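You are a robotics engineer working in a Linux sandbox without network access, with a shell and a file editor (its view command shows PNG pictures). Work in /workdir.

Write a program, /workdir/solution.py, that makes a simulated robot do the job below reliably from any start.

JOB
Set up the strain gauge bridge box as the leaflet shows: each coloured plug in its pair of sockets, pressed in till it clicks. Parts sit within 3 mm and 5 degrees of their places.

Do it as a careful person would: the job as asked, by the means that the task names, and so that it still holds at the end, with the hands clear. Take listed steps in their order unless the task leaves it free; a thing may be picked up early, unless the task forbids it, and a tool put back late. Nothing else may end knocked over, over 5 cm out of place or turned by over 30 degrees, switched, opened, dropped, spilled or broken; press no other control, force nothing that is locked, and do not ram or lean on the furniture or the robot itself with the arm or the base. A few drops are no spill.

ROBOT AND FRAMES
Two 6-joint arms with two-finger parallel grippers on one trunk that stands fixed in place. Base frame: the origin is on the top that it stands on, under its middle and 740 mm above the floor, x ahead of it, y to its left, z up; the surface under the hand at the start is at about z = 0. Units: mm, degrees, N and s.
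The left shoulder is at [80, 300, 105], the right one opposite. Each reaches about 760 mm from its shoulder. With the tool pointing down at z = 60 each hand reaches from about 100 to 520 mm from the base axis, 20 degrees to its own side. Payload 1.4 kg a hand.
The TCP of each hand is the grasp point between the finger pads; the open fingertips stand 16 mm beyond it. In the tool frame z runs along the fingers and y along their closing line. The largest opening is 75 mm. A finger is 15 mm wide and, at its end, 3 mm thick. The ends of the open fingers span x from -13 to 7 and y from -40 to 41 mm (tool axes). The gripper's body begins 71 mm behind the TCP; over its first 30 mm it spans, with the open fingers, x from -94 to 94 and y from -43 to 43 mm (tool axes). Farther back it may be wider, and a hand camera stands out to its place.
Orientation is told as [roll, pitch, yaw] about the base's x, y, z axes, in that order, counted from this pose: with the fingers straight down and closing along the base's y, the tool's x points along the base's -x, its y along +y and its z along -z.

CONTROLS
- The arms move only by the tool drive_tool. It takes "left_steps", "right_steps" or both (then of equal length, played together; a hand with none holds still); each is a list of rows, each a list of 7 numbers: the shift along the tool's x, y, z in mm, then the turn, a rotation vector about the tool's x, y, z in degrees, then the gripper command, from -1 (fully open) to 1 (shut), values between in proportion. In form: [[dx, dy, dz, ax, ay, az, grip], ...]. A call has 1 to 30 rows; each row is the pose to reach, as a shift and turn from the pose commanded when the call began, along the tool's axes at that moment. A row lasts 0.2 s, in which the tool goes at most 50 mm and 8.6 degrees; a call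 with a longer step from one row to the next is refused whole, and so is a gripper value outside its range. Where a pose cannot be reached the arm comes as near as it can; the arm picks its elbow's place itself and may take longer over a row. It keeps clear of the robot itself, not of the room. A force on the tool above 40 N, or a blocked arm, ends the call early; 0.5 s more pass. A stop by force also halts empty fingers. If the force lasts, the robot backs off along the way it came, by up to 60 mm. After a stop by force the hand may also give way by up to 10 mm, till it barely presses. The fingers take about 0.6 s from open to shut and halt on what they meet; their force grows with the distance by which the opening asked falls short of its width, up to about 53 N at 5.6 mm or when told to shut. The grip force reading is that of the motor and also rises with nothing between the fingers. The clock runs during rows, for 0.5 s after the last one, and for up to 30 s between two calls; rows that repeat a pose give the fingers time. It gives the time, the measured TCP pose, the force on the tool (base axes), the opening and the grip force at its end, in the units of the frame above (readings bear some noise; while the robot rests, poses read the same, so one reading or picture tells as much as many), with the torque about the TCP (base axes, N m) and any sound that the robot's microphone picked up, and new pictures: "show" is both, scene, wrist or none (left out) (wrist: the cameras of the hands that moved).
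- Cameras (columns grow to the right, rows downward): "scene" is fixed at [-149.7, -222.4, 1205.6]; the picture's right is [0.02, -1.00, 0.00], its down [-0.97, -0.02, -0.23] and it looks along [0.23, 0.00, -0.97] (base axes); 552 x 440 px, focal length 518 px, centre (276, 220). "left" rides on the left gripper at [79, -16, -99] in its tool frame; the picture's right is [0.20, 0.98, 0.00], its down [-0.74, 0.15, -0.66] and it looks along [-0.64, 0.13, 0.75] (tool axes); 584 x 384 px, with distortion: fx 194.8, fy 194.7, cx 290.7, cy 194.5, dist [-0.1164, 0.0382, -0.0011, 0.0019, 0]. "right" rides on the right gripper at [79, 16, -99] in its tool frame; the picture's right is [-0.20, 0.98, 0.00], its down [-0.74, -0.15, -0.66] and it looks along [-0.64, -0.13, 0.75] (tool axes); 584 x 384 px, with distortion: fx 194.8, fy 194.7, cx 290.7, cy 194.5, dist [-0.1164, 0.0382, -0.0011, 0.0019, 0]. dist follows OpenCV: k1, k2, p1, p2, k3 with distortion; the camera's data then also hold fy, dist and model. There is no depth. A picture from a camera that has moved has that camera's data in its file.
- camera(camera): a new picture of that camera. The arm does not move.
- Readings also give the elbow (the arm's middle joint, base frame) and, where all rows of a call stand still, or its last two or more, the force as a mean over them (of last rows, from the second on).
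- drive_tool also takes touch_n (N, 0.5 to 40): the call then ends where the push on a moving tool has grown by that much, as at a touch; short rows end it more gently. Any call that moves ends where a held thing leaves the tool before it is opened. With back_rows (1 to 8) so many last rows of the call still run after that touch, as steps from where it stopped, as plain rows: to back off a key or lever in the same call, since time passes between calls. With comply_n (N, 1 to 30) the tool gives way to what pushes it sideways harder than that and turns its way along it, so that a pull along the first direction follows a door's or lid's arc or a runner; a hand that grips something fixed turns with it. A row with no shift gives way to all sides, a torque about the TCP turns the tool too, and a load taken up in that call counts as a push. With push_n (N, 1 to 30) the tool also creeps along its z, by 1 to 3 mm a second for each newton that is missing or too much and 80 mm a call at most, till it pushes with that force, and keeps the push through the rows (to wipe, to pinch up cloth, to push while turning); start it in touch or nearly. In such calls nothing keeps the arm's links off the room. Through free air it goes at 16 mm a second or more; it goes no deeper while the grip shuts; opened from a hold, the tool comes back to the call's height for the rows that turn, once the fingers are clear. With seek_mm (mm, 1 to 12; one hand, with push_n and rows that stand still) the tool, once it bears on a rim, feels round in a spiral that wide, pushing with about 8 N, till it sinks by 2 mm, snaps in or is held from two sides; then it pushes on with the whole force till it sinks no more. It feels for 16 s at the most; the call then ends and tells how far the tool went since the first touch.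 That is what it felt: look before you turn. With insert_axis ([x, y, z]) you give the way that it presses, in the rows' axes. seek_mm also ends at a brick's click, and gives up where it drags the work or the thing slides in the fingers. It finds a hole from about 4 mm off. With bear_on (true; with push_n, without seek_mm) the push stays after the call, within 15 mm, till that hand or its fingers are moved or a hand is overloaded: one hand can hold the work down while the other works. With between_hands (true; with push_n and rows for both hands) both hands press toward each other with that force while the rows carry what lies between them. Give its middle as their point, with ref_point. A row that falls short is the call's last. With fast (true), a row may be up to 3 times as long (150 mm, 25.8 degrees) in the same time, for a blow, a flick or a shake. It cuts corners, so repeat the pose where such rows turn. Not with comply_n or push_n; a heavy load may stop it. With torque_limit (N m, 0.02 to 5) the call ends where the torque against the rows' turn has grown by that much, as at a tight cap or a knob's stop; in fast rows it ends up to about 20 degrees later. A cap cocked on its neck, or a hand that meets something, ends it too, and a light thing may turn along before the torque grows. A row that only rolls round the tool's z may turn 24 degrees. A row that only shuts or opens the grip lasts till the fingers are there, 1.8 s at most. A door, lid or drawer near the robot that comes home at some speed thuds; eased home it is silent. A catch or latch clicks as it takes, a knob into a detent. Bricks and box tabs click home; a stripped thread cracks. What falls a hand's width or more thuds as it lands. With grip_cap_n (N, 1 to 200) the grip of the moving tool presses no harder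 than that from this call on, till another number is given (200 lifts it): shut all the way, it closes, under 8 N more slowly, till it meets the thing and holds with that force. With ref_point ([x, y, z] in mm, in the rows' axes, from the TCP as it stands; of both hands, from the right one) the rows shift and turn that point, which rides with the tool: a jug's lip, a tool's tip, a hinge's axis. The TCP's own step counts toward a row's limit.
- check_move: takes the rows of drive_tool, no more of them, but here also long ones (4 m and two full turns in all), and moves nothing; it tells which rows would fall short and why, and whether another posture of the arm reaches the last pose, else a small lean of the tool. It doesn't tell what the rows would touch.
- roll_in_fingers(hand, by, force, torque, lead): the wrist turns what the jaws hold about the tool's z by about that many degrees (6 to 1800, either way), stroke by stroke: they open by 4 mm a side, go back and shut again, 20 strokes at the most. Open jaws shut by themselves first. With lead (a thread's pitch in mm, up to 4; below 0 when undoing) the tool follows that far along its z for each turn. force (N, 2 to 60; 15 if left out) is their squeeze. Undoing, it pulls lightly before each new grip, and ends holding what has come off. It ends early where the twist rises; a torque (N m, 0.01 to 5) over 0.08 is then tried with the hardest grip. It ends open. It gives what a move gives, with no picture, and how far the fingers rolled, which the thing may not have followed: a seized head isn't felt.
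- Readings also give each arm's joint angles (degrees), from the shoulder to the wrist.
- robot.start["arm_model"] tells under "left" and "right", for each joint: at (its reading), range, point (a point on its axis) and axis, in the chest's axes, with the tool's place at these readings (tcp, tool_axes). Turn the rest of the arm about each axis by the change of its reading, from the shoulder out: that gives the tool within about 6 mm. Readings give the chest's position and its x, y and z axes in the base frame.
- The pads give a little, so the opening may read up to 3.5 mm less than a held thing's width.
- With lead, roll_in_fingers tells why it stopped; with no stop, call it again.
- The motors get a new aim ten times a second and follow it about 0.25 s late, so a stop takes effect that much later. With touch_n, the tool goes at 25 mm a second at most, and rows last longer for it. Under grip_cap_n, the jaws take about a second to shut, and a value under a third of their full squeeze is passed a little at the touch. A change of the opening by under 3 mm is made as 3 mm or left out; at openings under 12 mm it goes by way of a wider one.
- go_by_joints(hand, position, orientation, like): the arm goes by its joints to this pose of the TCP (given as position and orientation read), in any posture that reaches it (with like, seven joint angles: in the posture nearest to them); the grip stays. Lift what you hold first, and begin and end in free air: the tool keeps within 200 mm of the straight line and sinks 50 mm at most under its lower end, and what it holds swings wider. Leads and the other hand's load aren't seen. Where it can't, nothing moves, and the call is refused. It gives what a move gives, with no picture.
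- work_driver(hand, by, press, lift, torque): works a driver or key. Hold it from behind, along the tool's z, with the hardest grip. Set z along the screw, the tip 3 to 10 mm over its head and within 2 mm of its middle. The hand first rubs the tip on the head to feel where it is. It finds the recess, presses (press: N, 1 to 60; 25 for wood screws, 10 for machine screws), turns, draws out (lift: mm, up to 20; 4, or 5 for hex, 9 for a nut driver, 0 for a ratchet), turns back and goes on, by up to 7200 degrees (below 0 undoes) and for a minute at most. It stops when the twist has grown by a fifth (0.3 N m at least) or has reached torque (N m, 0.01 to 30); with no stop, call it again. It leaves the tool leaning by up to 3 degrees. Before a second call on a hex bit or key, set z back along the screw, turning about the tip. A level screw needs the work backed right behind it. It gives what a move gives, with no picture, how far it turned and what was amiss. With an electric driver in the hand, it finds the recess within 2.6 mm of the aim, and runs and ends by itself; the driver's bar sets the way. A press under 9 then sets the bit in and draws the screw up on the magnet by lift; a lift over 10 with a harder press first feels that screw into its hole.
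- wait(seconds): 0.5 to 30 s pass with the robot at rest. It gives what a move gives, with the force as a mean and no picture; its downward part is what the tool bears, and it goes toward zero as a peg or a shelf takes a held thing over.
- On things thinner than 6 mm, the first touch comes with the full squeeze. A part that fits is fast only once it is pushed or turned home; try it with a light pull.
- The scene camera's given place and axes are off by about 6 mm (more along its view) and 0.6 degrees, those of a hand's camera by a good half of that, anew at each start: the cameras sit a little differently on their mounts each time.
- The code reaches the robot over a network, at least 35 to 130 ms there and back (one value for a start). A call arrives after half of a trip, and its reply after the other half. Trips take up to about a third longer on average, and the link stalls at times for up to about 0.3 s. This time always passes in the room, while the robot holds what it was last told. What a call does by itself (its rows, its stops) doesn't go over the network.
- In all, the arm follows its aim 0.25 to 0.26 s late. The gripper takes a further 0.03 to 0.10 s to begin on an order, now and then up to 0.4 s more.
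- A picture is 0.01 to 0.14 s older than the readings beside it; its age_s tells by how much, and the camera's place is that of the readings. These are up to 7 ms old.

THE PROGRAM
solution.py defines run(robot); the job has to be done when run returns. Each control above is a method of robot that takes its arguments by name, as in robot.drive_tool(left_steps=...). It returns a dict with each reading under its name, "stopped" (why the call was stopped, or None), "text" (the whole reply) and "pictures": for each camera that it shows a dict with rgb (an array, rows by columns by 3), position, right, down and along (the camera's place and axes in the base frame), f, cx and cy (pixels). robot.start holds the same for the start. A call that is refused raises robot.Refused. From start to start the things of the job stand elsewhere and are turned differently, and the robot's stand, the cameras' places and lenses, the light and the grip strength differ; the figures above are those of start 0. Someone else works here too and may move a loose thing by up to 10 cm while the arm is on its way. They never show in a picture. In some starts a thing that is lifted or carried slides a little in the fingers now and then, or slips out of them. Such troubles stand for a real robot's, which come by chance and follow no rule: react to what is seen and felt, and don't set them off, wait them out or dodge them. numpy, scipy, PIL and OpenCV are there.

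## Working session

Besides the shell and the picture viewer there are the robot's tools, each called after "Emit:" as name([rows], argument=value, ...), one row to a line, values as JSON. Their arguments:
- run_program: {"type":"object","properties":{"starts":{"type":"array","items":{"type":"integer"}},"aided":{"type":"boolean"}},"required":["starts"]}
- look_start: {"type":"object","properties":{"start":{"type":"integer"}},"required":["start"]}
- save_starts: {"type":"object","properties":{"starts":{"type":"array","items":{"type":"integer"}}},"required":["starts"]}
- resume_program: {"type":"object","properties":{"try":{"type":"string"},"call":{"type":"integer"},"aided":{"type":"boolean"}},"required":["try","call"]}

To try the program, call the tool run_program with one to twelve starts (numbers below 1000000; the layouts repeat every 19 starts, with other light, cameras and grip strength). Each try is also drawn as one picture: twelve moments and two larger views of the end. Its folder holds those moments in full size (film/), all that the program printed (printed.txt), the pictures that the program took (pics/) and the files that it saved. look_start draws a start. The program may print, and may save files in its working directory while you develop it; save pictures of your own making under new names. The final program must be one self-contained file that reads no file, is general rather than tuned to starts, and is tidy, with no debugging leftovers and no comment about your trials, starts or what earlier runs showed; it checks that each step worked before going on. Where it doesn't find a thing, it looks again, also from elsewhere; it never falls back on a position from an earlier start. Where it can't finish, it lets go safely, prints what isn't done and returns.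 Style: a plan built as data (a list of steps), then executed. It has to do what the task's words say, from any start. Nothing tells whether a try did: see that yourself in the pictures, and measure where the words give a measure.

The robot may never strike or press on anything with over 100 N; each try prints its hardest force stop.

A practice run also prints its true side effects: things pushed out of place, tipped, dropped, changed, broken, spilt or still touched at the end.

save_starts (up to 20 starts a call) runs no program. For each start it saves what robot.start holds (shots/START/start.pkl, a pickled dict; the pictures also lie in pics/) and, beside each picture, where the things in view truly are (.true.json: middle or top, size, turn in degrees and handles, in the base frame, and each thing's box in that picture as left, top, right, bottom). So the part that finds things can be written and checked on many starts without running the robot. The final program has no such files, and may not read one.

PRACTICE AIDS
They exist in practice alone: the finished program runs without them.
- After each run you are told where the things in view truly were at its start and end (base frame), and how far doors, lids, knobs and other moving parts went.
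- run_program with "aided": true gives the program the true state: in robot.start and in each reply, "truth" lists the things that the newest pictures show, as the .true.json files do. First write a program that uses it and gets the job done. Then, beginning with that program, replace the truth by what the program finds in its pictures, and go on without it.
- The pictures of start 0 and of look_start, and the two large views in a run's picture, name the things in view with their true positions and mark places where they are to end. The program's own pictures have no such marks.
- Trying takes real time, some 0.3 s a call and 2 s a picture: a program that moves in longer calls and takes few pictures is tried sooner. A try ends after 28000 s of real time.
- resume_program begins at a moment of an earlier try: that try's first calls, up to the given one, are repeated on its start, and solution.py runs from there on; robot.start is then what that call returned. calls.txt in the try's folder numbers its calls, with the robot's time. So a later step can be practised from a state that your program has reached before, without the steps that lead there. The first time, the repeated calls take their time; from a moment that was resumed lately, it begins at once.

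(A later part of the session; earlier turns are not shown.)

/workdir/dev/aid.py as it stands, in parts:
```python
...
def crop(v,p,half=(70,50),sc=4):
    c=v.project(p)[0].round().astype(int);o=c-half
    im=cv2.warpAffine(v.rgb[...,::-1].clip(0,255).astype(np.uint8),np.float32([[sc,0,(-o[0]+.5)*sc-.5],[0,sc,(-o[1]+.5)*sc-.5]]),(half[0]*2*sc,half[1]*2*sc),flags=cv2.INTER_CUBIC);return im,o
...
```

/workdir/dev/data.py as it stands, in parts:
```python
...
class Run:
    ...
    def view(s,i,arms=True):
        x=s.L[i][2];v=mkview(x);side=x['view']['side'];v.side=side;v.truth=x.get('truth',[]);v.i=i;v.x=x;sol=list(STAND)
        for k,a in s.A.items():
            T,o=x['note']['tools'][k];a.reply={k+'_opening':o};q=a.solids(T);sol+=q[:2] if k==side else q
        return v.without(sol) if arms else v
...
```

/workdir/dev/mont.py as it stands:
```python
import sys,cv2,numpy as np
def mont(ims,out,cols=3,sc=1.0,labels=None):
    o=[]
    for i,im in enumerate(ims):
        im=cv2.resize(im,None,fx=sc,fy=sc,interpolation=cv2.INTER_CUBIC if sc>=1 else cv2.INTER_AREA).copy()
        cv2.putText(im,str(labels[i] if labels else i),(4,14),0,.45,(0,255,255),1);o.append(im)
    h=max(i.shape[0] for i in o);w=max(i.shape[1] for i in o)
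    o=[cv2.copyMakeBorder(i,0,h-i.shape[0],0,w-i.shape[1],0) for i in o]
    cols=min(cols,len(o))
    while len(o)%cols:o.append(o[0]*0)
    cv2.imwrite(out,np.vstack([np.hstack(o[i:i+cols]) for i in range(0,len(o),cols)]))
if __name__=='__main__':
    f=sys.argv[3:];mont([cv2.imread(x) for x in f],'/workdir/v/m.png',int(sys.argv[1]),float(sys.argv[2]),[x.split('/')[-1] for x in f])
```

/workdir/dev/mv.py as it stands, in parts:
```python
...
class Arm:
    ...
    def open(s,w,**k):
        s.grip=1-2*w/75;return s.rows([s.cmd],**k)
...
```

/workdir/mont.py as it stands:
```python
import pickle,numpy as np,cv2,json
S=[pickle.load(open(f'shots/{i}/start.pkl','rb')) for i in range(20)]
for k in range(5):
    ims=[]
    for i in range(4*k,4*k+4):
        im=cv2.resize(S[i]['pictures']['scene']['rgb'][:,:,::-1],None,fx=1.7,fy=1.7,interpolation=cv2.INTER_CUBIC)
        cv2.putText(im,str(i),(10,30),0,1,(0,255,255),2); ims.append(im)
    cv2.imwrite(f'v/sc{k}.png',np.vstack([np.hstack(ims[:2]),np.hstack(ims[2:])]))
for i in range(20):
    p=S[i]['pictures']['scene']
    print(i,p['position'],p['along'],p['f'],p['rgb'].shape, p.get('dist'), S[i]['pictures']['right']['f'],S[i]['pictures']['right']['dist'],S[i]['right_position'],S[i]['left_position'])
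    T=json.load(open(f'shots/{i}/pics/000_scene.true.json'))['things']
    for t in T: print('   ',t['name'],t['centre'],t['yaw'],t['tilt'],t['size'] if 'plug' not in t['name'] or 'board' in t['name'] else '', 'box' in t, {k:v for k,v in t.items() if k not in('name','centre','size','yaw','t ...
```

Emit:
run_program(starts=[110,111,112,113,114,115,116,117,118,119])

```text
start 110: the program ran to its end; ended at 1000 s after 720 calls; force stops 1, the hardest at 40 N; side effects: none; picture: runs/030_start110/film.png
truly, at the start (base frame, mm): bridge box middle [258.0, -176.0, 24.0], turned -88.0 degrees; black link plug middle [312.0, 54.0, 31.0], turned -90.0 degrees; blue dummy plug middle [303.0, -363.0, 31.0], turned -90.0 degrees; yellow shunt plug middle [450.0, 190.0, 8.0], turned -149.0 degrees; white gain plug middle [401.0, 33.0, 14.0], turned -9.0 degrees; black link plug middle [407.0, -414.0, 14.0], turned 131.0 degrees; green dummy plug middle [150.0, 54.0, 8.0], turned -17.0 degrees; red shunt plug middle [403.0, -298.0, 10.0], turned 22.0 degrees; orange gain plug middle [312.0, 126.0, 31.0], turned -90.0 degrees; black link plug middle [292.0, 237.0, 8.0], turned 132.0 degrees; red shunt plug middle [303.0, -435.0, 31.0], turned -90.0 degrees; white gain plug middle [222.0, -534.0, 8.0], turned -146.0 degrees; resistor board middle [301.0, -399.0, 11.0], turned -90.0 degrees; leaflet middle [571.0, -166.0, 133.0], turned -86.0 degrees; plug board middle [310.0, 90.0, 11.0], turned -90.0 degrees
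truly, at the end (base frame, mm): bridge box middle [258.0, -176.0, 24.0], turned -88.0 degrees; black link plug middle [205.0, -93.0, 57.0], turned -88.0 degrees; blue dummy plug middle [291.0, -147.0, 57.0], turned -88.0 degrees; yellow shunt plug middle [293.0, -203.0, 57.0], turned -88.0 degrees; white gain plug middle [211.0, -262.0, 57.0], turned -88.0 degrees; black link plug middle [247.0, -92.0, 57.0], turned 92.0 degrees; green dummy plug middle [249.0, -148.0, 57.0], turned -88.0 degrees; red shunt plug middle [209.0, -206.0, 58.0], turned -88.0 degrees; orange gain plug middle [253.0, -260.0, 57.0], turned -88.0 degrees; black link plug middle [289.0, -90.0, 57.0], turned 92.0 degrees; red shunt plug middle [251.0, -204.0, 57.0], turned -88.0 degrees; white gain plug middle [295.0, -258.0, 57.0], turned -88.0 degrees; resistor board middle [301.0, -399.0, 11.0], turned -90.0 degrees; plug board middle [309.0, 90.0, 11.0], turned -90.0 degrees; leaflet middle [571.0, -166.0, 133.0], turned -86.0 degrees
plug white into gain 1: the white plug is not where it was
The bridge box is set up.

start 111: the program ran to its end; ended at 1027 s after 794 calls; force stops 0; side effects: none; picture: runs/030_start111/film.png
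truly, at the start (base frame, mm): bridge box middle [258.0, -44.0, 24.0], turned -83.0 degrees; black link plug middle [312.0, 154.0, 31.0], turned -90.0 degrees; blue dummy plug middle [312.0, -264.0, 31.0], turned -90.0 degrees; yellow shunt plug middle [570.0, 206.0, 8.0], turned -46.0 degrees; white gain plug middle [394.0, 41.0, 8.0], turned 133.0 degrees; black link plug middle [201.0, -375.0, 13.0], turned -154.0 degrees; green dummy plug middle [37.0, 121.0, 8.0], turned -62.0 degrees; red shunt plug middle [206.0, -234.0, 14.0], turned -4.0 degrees; orange gain plug middle [312.0, 226.0, 31.0], turned -90.0 degrees; black link plug middle [495.0, 214.0, 8.0], turned -2.0 degrees; red shunt plug middle [312.0, -336.0, 31.0], turned -90.0 degrees; white gain plug middle [313.0, -454.0, 8.0], turned -151.0 degrees; resistor board middle [310.0, -300.0, 11.0], turned -90.0 degrees; plug board middle [310.0, 190.0, 11.0], turned -90.0 degrees; leaflet middle [550.0, -55.0, 133.0], turned -90.0 degrees
truly, at the end (base frame, mm): bridge box middle [258.0, -44.0, 24.0], turned -83.0 degrees; black link plug middle [239.0, 38.0, 57.0], turned -83.0 degrees; blue dummy plug middle [288.0, -11.0, 57.0], turned -83.0 degrees; yellow shunt plug middle [295.0, -67.0, 57.0], turned 97.0 degrees; white gain plug middle [302.0, -123.0, 57.0], turned -83.0 degrees; black link plug middle [281.0, 44.0, 57.0], turned 97.0 degrees; green dummy plug middle [246.0, -16.0, 58.0], turned 97.0 degrees; red shunt plug middle [253.0, -72.0, 57.0], turned 97.0 degrees; orange gain plug middle [260.0, -128.0, 57.0], turned -83.0 degrees; black link plug middle [198.0, 33.0, 57.0], turned 97.0 degrees; red shunt plug middle [212.0, -78.0, 57.0], turned 97.0 degrees; white gain plug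 middle [219.0, -133.0, 58.0], turned 97.0 degrees; resistor board middle [310.0, -300.0, 11.0], turned -90.0 degrees; plug board middle [310.0, 190.0, 11.0], turned -90.0 degrees
plug green into dummy 2: the left arm stopped: row 4 (row 4: the arm would meet the robot's body; short by 3.0 mm and 0.0 degrees)
plug black into bridge 3: the plug may have slid in the fingers
The bridge box is set up.

start 112: the program ran to its end; ended at 1267 s after 903 calls; force stops 1, the hardest at 40 N; side effects: none; picture: runs/030_start112/film.png
truly, at the start (base frame, mm): bridge box middle [206.0, -228.0, 24.0], turned -92.0 degrees; black link plug middle [268.0, 7.0, 31.0], turned -81.0 degrees; blue dummy plug middle [262.0, -414.0, 31.0], turned -90.0 degrees; yellow shunt plug middle [187.0, 33.0, 14.0], turned -97.0 degrees; white gain plug middle [179.0, 117.0, 12.0], turned -130.0 degrees; black link plug middle [352.0, -318.0, 8.0], turned 163.0 degrees; green dummy plug middle [374.0, 63.0, 12.0], turned 72.0 degrees; red shunt plug middle [333.0, -484.0, 14.0], turned 73.0 degrees; orange gain plug middle [256.0, 78.0, 31.0], turned -81.0 degrees; black link plug middle [345.0, -93.0, 8.0], turned 87.0 degrees; red shunt plug middle [262.0, -486.0, 31.0], turned -90.0 degrees; white gain plug middle [90.0, -448.0, 8.0], turned -5.0 degrees; leaflet middle [531.0, -174.0, 133.0], turned -84.0 degrees; resistor board middle [260.0, -450.0, 11.0], turned -90.0 degrees; plug board middle [260.0, 42.0, 11.0], turned -81.0 degrees
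truly, at the end (base frame, mm): bridge box middle [224.0, -231.0, 24.0], turned -91.0 degrees; black link plug middle [260.0, -147.0, 57.0], turned -91.0 degrees; blue dummy plug middle [259.0, -204.0, 57.0], turned -91.0 degrees; yellow shunt plug middle [258.0, -260.0, 57.0], turned -91.0 degrees; white gain plug middle [257.0, -316.0, 57.0], turned -91.0 degrees; black link plug middle [218.0, -147.0, 57.0], turned 89.0 degrees; green dummy plug middle [217.0, -203.0, 57.0], turned -91.0 degrees; red shunt plug middle [174.0, -258.0, 57.0], turned 89.0 degrees; orange gain plug middle [215.0, -314.0, 57.0], turned -91.0 degrees; black link plug middle [176.0, -146.0, 57.0], turned 89.0 degrees; red shunt plug middle [216.0, -259.0, 57.0], turned -91.0 degrees; white gain plug middle [173.0, -315.0, 58.0], turned -91.0 degrees; resistor board middle [260.0, -450.0, 11.0], turned -90.0 degrees; plug board middle [260.0, 42.0, 11.0], turned -81.0 degrees; leaflet middle [531.0, -174.0, 133.0], turned -84.0 degrees
plug black into bridge 2: the black plug is not where it was
The bridge box is set up.

start 113: the program ran to its end; ended at 937 s after 699 calls; force stops 0; side effects: none; picture: runs/030_start113/film.png
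truly, at the start (base frame, mm): bridge box middle [292.0, -272.0, 24.0], turned -88.0 degrees; black link plug middle [312.0, -46.0, 31.0], turned -90.0 degrees; blue dummy plug middle [311.0, -465.0, 31.0], turned -88.0 degrees; yellow shunt plug middle [267.0, -100.0, 10.0], turned 175.0 degrees; white gain plug middle [107.0, -128.0, 8.0], turned 71.0 degrees; black link plug middle [346.0, -658.0, 8.0], turned -118.0 degrees; green dummy plug middle [274.0, 54.0, 14.0], turned -150.0 degrees; red shunt plug middle [158.0, -215.0, 8.0], turned 114.0 degrees; orange gain plug middle [312.0, 26.0, 31.0], turned -90.0 degrees; black link plug middle [286.0, 131.0, 8.0], turned -132.0 degrees; red shunt plug middle [313.0, -537.0, 31.0], turned -88.0 degrees; white gain plug middle [126.0, -401.0, 8.0], turned 51.0 degrees; leaflet middle [556.0, -243.0, 133.0], turned -96.0 degrees; resistor board middle [310.0, -501.0, 11.0], turned -88.0 degrees; plug board middle [310.0, -10.0, 11.0], turned -90.0 degrees
truly, at the end (base frame, mm): bridge box middle [292.0, -272.0, 24.0], turned -88.0 degrees; black link plug middle [281.0, -188.0, 57.0], turned -88.0 degrees; blue dummy plug middle [325.0, -243.0, 57.0], turned -88.0 degrees; yellow shunt plug middle [327.0, -299.0, 57.0], turned -88.0 degrees; white gain plug middle [329.0, -355.0, 57.0], turned -88.0 degrees; black link plug middle [239.0, -190.0, 57.0], turned -88.0 degrees; green dummy plug middle [283.0, -245.0, 57.0], turned -88.0 degrees; red shunt plug middle [243.0, -302.0, 57.0], turned -88.0 degrees; orange gain plug middle [287.0, -356.0, 57.0], turned -88.0 degrees; black link plug middle [323.0, -187.0, 57.0], turned -88.0 degrees; red shunt plug middle [285.0, -301.0, 57.0], turned -88.0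 degrees; white gain plug middle [245.0, -358.0, 57.0], turned -88.0 degrees; resistor board middle [310.0, -501.0, 11.0], turned -88.0 degrees; leaflet middle [556.0, -243.0, 133.0], turned -96.0 degrees; plug board middle [310.0, -10.0, 11.0], turned -90.0 degrees
The bridge box is set up.

start 114: the program ran to its end; ended at 1122 s after 724 calls; force stops 0; side effects: none; picture: runs/030_start114/film.png
truly, at the start (base frame, mm): bridge box middle [228.0, -300.0, 24.0], turned -80.0 degrees; black link plug middle [262.0, -96.0, 31.0], turned -90.0 degrees; blue dummy plug middle [262.0, -514.0, 31.0], turned -90.0 degrees; yellow shunt plug middle [13.0, -110.0, 8.0], turned 33.0 degrees; white gain plug middle [369.0, -193.0, 8.0], turned -2.0 degrees; black link plug middle [52.0, -476.0, 8.0], turned -5.0 degrees; green dummy plug middle [404.0, 32.0, 8.0], turned 96.0 degrees; red shunt plug middle [255.0, -684.0, 8.0], turned -119.0 degrees; orange gain plug middle [262.0, -24.0, 31.0], turned -90.0 degrees; black link plug middle [331.0, 97.0, 8.0], turned 32.0 degrees; red shunt plug middle [262.0, -586.0, 31.0], turned -90.0 degrees; white gain plug middle [82.0, -704.0, 8.0], turned 144.0 degrees; leaflet middle [508.0, -290.0, 133.0], turned -89.0 degrees; plug board middle [260.0, -60.0, 11.0], turned -90.0 degrees; resistor board middle [260.0, -550.0, 11.0], turned -90.0 degrees
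truly, at the end (base frame, mm): bridge box middle [228.0, -300.0, 24.0], turned -80.0 degrees; black link plug middle [246.0, -211.0, 57.0], turned -80.0 degrees; blue dummy plug middle [256.0, -267.0, 57.0], turned -80.0 degrees; yellow shunt plug middle [266.0, -322.0, 57.0], turned -80.0 degrees; white gain plug middle [194.0, -393.0, 58.0], turned -79.0 degrees; black link plug middle [163.0, -226.0, 58.0], turned 100.0 degrees; green dummy plug middle [215.0, -274.0, 57.0], turned -80.0 degrees; red shunt plug middle [184.0, -337.0, 58.0], turned -80.0 degrees; orange gain plug middle [235.0, -384.0, 57.0], turned -80.0 degrees; black link plug middle [204.0, -219.0, 57.0], turned -80.0 degrees; red shunt plug middle [225.0, -330.0, 57.0], turned -80.0 degrees; white gain plug middle [276.0, -377.0, 57.0], turned -80.0 degrees; resistor board middle [260.0, -550.0, 11.0], turned -90.0 degrees; leaflet middle [508.0, -290.0, 133.0], turned -89.0 degrees; plug board middle [260.0, -60.0, 11.0], turned -90.0 degrees
plug white into gain 1: the white plug is not where it was
plug white into gain 1: the white plug has moved
plug white into gain 1: the white plug has moved
plug white into gain 3: the white plug has moved
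plug white into gain 3: the white plug has moved
The bridge box is set up.

start 115: the program ran to its end; ended at 1194 s after 869 calls; force stops 0; side effects: none; picture: runs/030_start115/film.png
truly, at the start (base frame, mm): bridge box middle [361.0, -203.0, 24.0], turned -53.0 degrees; black link plug middle [253.0, -24.0, 31.0], turned -45.0 degrees; blue dummy plug middle [549.0, -320.0, 31.0], turned -45.0 degrees; yellow shunt plug middle [178.0, 66.0, 13.0], turned -140.0 degrees; white gain plug middle [245.0, 143.0, 10.0], turned 30.0 degrees; black link plug middle [672.0, -280.0, 12.0], turned 105.0 degrees; green dummy plug middle [358.0, -7.0, 8.0], turned -5.0 degrees; red shunt plug middle [661.0, -463.0, 8.0], turned -39.0 degrees; orange gain plug middle [202.0, 27.0, 31.0], turned -45.0 degrees; black link plug middle [397.0, -39.0, 8.0], turned -33.0 degrees; red shunt plug middle [600.0, -371.0, 31.0], turned -45.0 degrees; white gain plug middle [493.0, -443.0, 11.0], turned 61.0 degrees; resistor board middle [573.0, -346.0, 11.0], turned -45.0 degrees; leaflet middle [578.0, 11.0, 133.0], turned -40.0 degrees; plug board middle [226.0, 0.0, 11.0], turned -45.0 degrees
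truly, at the end (base frame, mm): bridge box middle [361.0, -203.0, 24.0], turned -53.0 degrees; black link plug middle [336.0, -115.0, 57.0], turned -53.0 degrees; blue dummy plug middle [370.0, -160.0, 57.0], turned -53.0 degrees; yellow shunt plug middle [404.0, -204.0, 57.0], turned -53.0 degrees; white gain plug middle [439.0, -249.0, 57.0], turned -53.0 degrees; black link plug middle [270.0, -166.0, 58.0], turned -53.0 degrees; green dummy plug middle [337.0, -185.0, 57.0], turned -53.0 degrees; red shunt plug middle [338.0, -255.0, 57.0], turned -53.0 degrees; orange gain plug middle [405.0, -274.0, 57.0], turned 127.0 degrees; black link plug middle [303.0, -141.0, 57.0], turned -53.0 degrees; red shunt plug middle [371.0, -230.0, 57.0], turned -53.0 degrees; white gain plug middle [372.0, -299.0, 57.0], turned -53.0 degrees; plug board middle [226.0, 0.0, 11.0], turned -45.0 degrees; resistor board middle [572.0, -347.0, 11.0], turned -45.0 degrees
plug black into bridge 3: the right hand was held up
plug red into shunt 3: the plug may have slid in the fingers
plug red into shunt 3: the red plug is not where it was
The bridge box is set up.

start 116: the program ran to its end; ended at 1011 s after 955 calls; force stops 1, the hardest at 40 N; side effects: none; picture: runs/030_start116/film.png
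truly, at the start (base frame, mm): bridge box middle [313.0, -156.0, 24.0], turned -83.0 degrees; black link plug middle [313.0, 54.0, 31.0], turned -90.0 degrees; blue dummy plug middle [312.0, -364.0, 31.0], turned -90.0 degrees; yellow shunt plug middle [281.0, 57.0, 17.0], turned -90.0 degrees; white gain plug middle [148.0, 11.0, 8.0], turned 129.0 degrees; black link plug middle [348.0, -454.0, 14.0], turned 156.0 degrees; green dummy plug middle [470.0, 92.0, 8.0], turned -34.0 degrees; red shunt plug middle [326.0, -554.0, 8.0], turned 121.0 degrees; orange gain plug middle [312.0, 126.0, 31.0], turned -90.0 degrees; black link plug middle [411.0, 175.0, 12.0], turned -99.0 degrees; red shunt plug middle [312.0, -436.0, 31.0], turned -90.0 degrees; white gain plug middle [179.0, -282.0, 8.0], turned 91.0 degrees; resistor board middle [310.0, -400.0, 11.0], turned -90.0 degrees; leaflet middle [543.0, -182.0, 133.0], turned -89.0 degrees; plug board middle [310.0, 90.0, 11.0], turned -90.0 degrees
truly, at the end (base frame, mm): bridge box middle [313.0, -156.0, 24.0], turned -83.0 degrees; black link plug middle [294.0, -73.0, 57.0], turned -83.0 degrees; blue dummy plug middle [343.0, -124.0, 57.0], turned -83.0 degrees; yellow shunt plug middle [350.0, -179.0, 57.0], turned 97.0 degrees; white gain plug middle [357.0, -235.0, 57.0], turned -83.0 degrees; black link plug middle [252.0, -78.0, 57.0], turned 97.0 degrees; green dummy plug middle [301.0, -129.0, 57.0], turned -83.0 degrees; red shunt plug middle [267.0, -190.0, 57.0], turned -83.0 degrees; orange gain plug middle [315.0, -240.0, 57.0], turned -83.0 degrees; black link plug middle [336.0, -68.0, 57.0], turned 97.0 degrees; red shunt plug middle [308.0, -185.0, 57.0], turned -83.0 degrees; white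 gain plug middle [274.0, -246.0, 57.0], turned -83.0 degrees; resistor board middle [310.0, -400.0, 11.0], turned -90.0 degrees; plug board middle [305.0, 95.0, 11.0], turned -90.0 degrees; leaflet middle [543.0, -182.0, 133.0], turned -89.0 degrees
plug black into bridge 2: the black plug has moved
plug orange into gain 2: the orange plug has moved
plug red into shunt 3: the left arm stopped: row 3 (row 3: the arm would meet the robot's body; short by 6.0 mm and 0.0 degrees)
plug white into gain 3: the right arm stopped: row 1 (row 1: the arm would meet the robot's body; short by 8.0 mm and 1.0 degrees)
The bridge box is set up.

start 117: the program ran to its end; ended at 1006 s after 746 calls; force stops 0; side effects: none; picture: runs/030_start117/film.png
truly, at the start (base frame, mm): bridge box middle [285.0, -255.0, 24.0], turned -90.0 degrees; black link plug middle [317.0, -45.0, 31.0], turned -89.0 degrees; blue dummy plug middle [312.0, -464.0, 31.0], turned -90.0 degrees; yellow shunt plug middle [149.0, -109.0, 8.0], turned -16.0 degrees; white gain plug middle [86.0, -140.0, 8.0], turned -93.0 degrees; black link plug middle [158.0, -486.0, 8.0], turned -165.0 degrees; green dummy plug middle [124.0, -3.0, 8.0], turned 88.0 degrees; red shunt plug middle [172.0, -321.0, 8.0], turned 6.0 degrees; orange gain plug middle [315.0, 27.0, 31.0], turned -89.0 degrees; black link plug middle [409.0, -164.0, 8.0], turned 122.0 degrees; red shunt plug middle [312.0, -536.0, 31.0], turned -90.0 degrees; white gain plug middle [341.0, -455.0, 14.0], turned -4.0 degrees; leaflet middle [570.0, -229.0, 133.0], turned -91.0 degrees; resistor board middle [310.0, -500.0, 11.0], turned -90.0 degrees; plug board middle [314.0, -9.0, 11.0], turned -89.0 degrees
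truly, at the end (base frame, mm): bridge box middle [285.0, -255.0, 24.0], turned -90.0 degrees; black link plug middle [319.0, -171.0, 57.0], turned -90.0 degrees; blue dummy plug middle [319.0, -227.0, 57.0], turned -90.0 degrees; yellow shunt plug middle [319.0, -283.0, 57.0], turned -90.0 degrees; white gain plug middle [319.0, -339.0, 57.0], turned -90.0 degrees; black link plug middle [277.0, -171.0, 57.0], turned -90.0 degrees; green dummy plug middle [277.0, -227.0, 57.0], turned -90.0 degrees; red shunt plug middle [235.0, -283.0, 57.0], turned -90.0 degrees; orange gain plug middle [277.0, -339.0, 57.0], turned -90.0 degrees; black link plug middle [235.0, -171.0, 57.0], turned -90.0 degrees; red shunt plug middle [277.0, -283.0, 57.0], turned -90.0 degrees; white gain plug middle [235.0, -339.0, 57.0], turned -90.0 degrees; resistor board middle [310.0, -500.0, 11.0], turned -90.0 degrees; leaflet middle [570.0, -229.0, 133.0], turned -91.0 degrees; plug board middle [314.0, -9.0, 11.0], turned -89.0 degrees
The bridge box is set up.

start 118: the program ran to its end; ended at 1146 s after 771 calls; force stops 1, the hardest at 40 N; side effects: none; picture: runs/030_start118/film.png
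truly, at the start (base frame, mm): bridge box middle [285.0, -155.0, 24.0], turned -90.0 degrees; black link plug middle [310.0, 52.0, 31.0], turned -95.0 degrees; blue dummy plug middle [312.0, -364.0, 31.0], turned -90.0 degrees; yellow shunt plug middle [395.0, -38.0, 8.0], turned 104.0 degrees; white gain plug middle [407.0, -110.0, 8.0], turned 120.0 degrees; black link plug middle [428.0, -410.0, 8.0], turned 97.0 degrees; green dummy plug middle [351.0, 225.0, 8.0], turned -108.0 degrees; red shunt plug middle [184.0, -351.0, 10.0], turned 77.0 degrees; orange gain plug middle [315.0, 124.0, 31.0], turned -95.0 degrees; black link plug middle [437.0, 97.0, 11.0], turned -21.0 degrees; red shunt plug middle [312.0, -436.0, 31.0], turned -90.0 degrees; white gain plug middle [157.0, -115.0, 8.0], turned -147.0 degrees; resistor board middle [310.0, -400.0, 11.0], turned -90.0 degrees; leaflet middle [583.0, -194.0, 133.0], turned -85.0 degrees; plug board middle [310.0, 88.0, 11.0], turned -95.0 degrees
truly, at the end (base frame, mm): bridge box middle [285.0, -155.0, 24.0], turned -90.0 degrees; black link plug middle [319.0, -71.0, 57.0], turned -90.0 degrees; blue dummy plug middle [319.0, -127.0, 57.0], turned 90.0 degrees; yellow shunt plug middle [319.0, -183.0, 57.0], turned -90.0 degrees; white gain plug middle [235.0, -239.0, 57.0], turned -90.0 degrees; black link plug middle [235.0, -71.0, 57.0], turned 90.0 degrees; green dummy plug middle [277.0, -127.0, 57.0], turned 90.0 degrees; red shunt plug middle [235.0, -183.0, 58.0], turned -90.0 degrees; orange gain plug middle [277.0, -239.0, 57.0], turned -90.0 degrees; black link plug middle [277.0, -71.0, 57.0], turned 90.0 degrees; red shunt plug middle [277.0, -183.0, 57.0], turned -90.0 degrees;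 white gain plug middle [319.0, -239.0, 57.0], turned -90.0 degrees; resistor board middle [309.0, -400.0, 11.0], turned -90.0 degrees; plug board middle [310.0, 88.0, 11.0], turned -95.0 degrees; leaflet middle [583.0, -194.0, 133.0], turned -85.0 degrees
plug red into shunt 3: the red plug is not where it was
The bridge box is set up.

start 119: the program ran to its end; ended at 980 s after 667 calls; force stops 0; side effects: none; picture: runs/030_start119/film.png
truly, at the start (base frame, mm): bridge box middle [299.0, -240.0, 24.0], turned -86.0 degrees; black link plug middle [312.0, -46.0, 31.0], turned -90.0 degrees; blue dummy plug middle [286.0, -463.0, 31.0], turned -99.0 degrees; yellow shunt plug middle [121.0, -143.0, 8.0], turned 15.0 degrees; white gain plug middle [253.0, 85.0, 11.0], turned 50.0 degrees; black link plug middle [379.0, -456.0, 14.0], turned 130.0 degrees; green dummy plug middle [506.0, 27.0, 8.0], turned -87.0 degrees; red shunt plug middle [185.0, -176.0, 8.0], turned -26.0 degrees; orange gain plug middle [312.0, 26.0, 31.0], turned -90.0 degrees; black link plug middle [427.0, 3.0, 12.0], turned 128.0 degrees; red shunt plug middle [275.0, -534.0, 31.0], turned -99.0 degrees; white gain plug middle [231.0, -584.0, 11.0], turned 124.0 degrees; leaflet middle [558.0, -283.0, 133.0], turned -82.0 degrees; resistor board middle [278.0, -498.0, 11.0], turned -99.0 degrees; plug board middle [310.0, -10.0, 11.0], turned -90.0 degrees
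truly, at the end (base frame, mm): bridge box middle [299.0, -240.0, 24.0], turned -86.0 degrees; black link plug middle [327.0, -153.0, 57.0], turned -86.0 degrees; blue dummy plug middle [331.0, -210.0, 57.0], turned -86.0 degrees; yellow shunt plug middle [335.0, -266.0, 57.0], turned -86.0 degrees; white gain plug middle [338.0, -321.0, 57.0], turned -86.0 degrees; black link plug middle [243.0, -160.0, 57.0], turned -86.0 degrees; green dummy plug middle [289.0, -212.0, 57.0], turned -86.0 degrees; red shunt plug middle [251.0, -271.0, 57.0], turned -86.0 degrees; orange gain plug middle [296.0, -324.0, 57.0], turned -86.0 degrees; black link plug middle [285.0, -157.0, 57.0], turned -86.0 degrees; red shunt plug middle [293.0, -268.0, 57.0], turned -86.0 degrees; white gain plug middle [255.0, -327.0, 57.0], turned -86.0 degrees; resistor board middle [278.0, -498.0, 11.0], turned -99.0 degrees; leaflet middle [558.0, -283.0, 133.0], turned -82.0 degrees; plug board middle [308.0, -9.0, 11.0], turned -90.0 degrees
The bridge box is set up.
```

View /workdir/runs/030_start116/film.png

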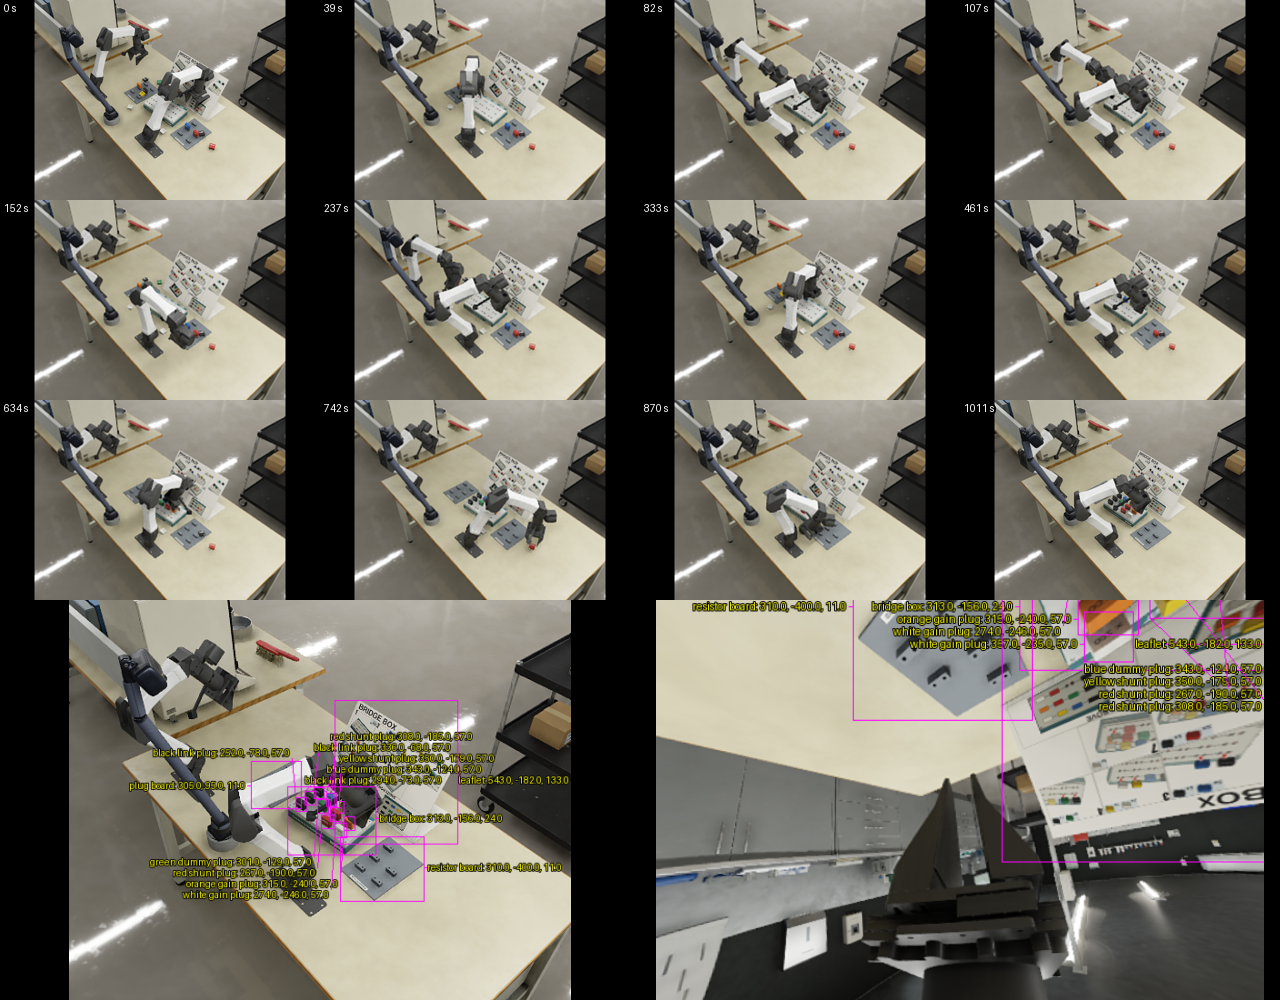

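```bash
cd /workdir && cat > dev/labels.py <<'EOF'
from data import *
import re
ims=[]
for n in('029_start106','029_start109'):
    r=Run(n);row=[]
    for l in open(f'runs/{n}/trace.txt'):
        m=re.match(r'\[(\d+) .*take_up (red|white|black) .*\[(.*)\]',l)
        if m:
            i=next(c for c in r.cams if c>int(m[1]));row.append(crop(r.view(i),np.array(m[3].split(),float),(36,36),3)[0])
    row=(row+[0*row[0]]*12)[:12];ims+=[np.hstack(row[:6]),np.hstack(row[6:])]
cv2.imwrite('v/m.png',np.vstack(ims))
EOF
./py dev/labels.py; cmp solution.py dev/core.py && echo same
```

```text
same
```

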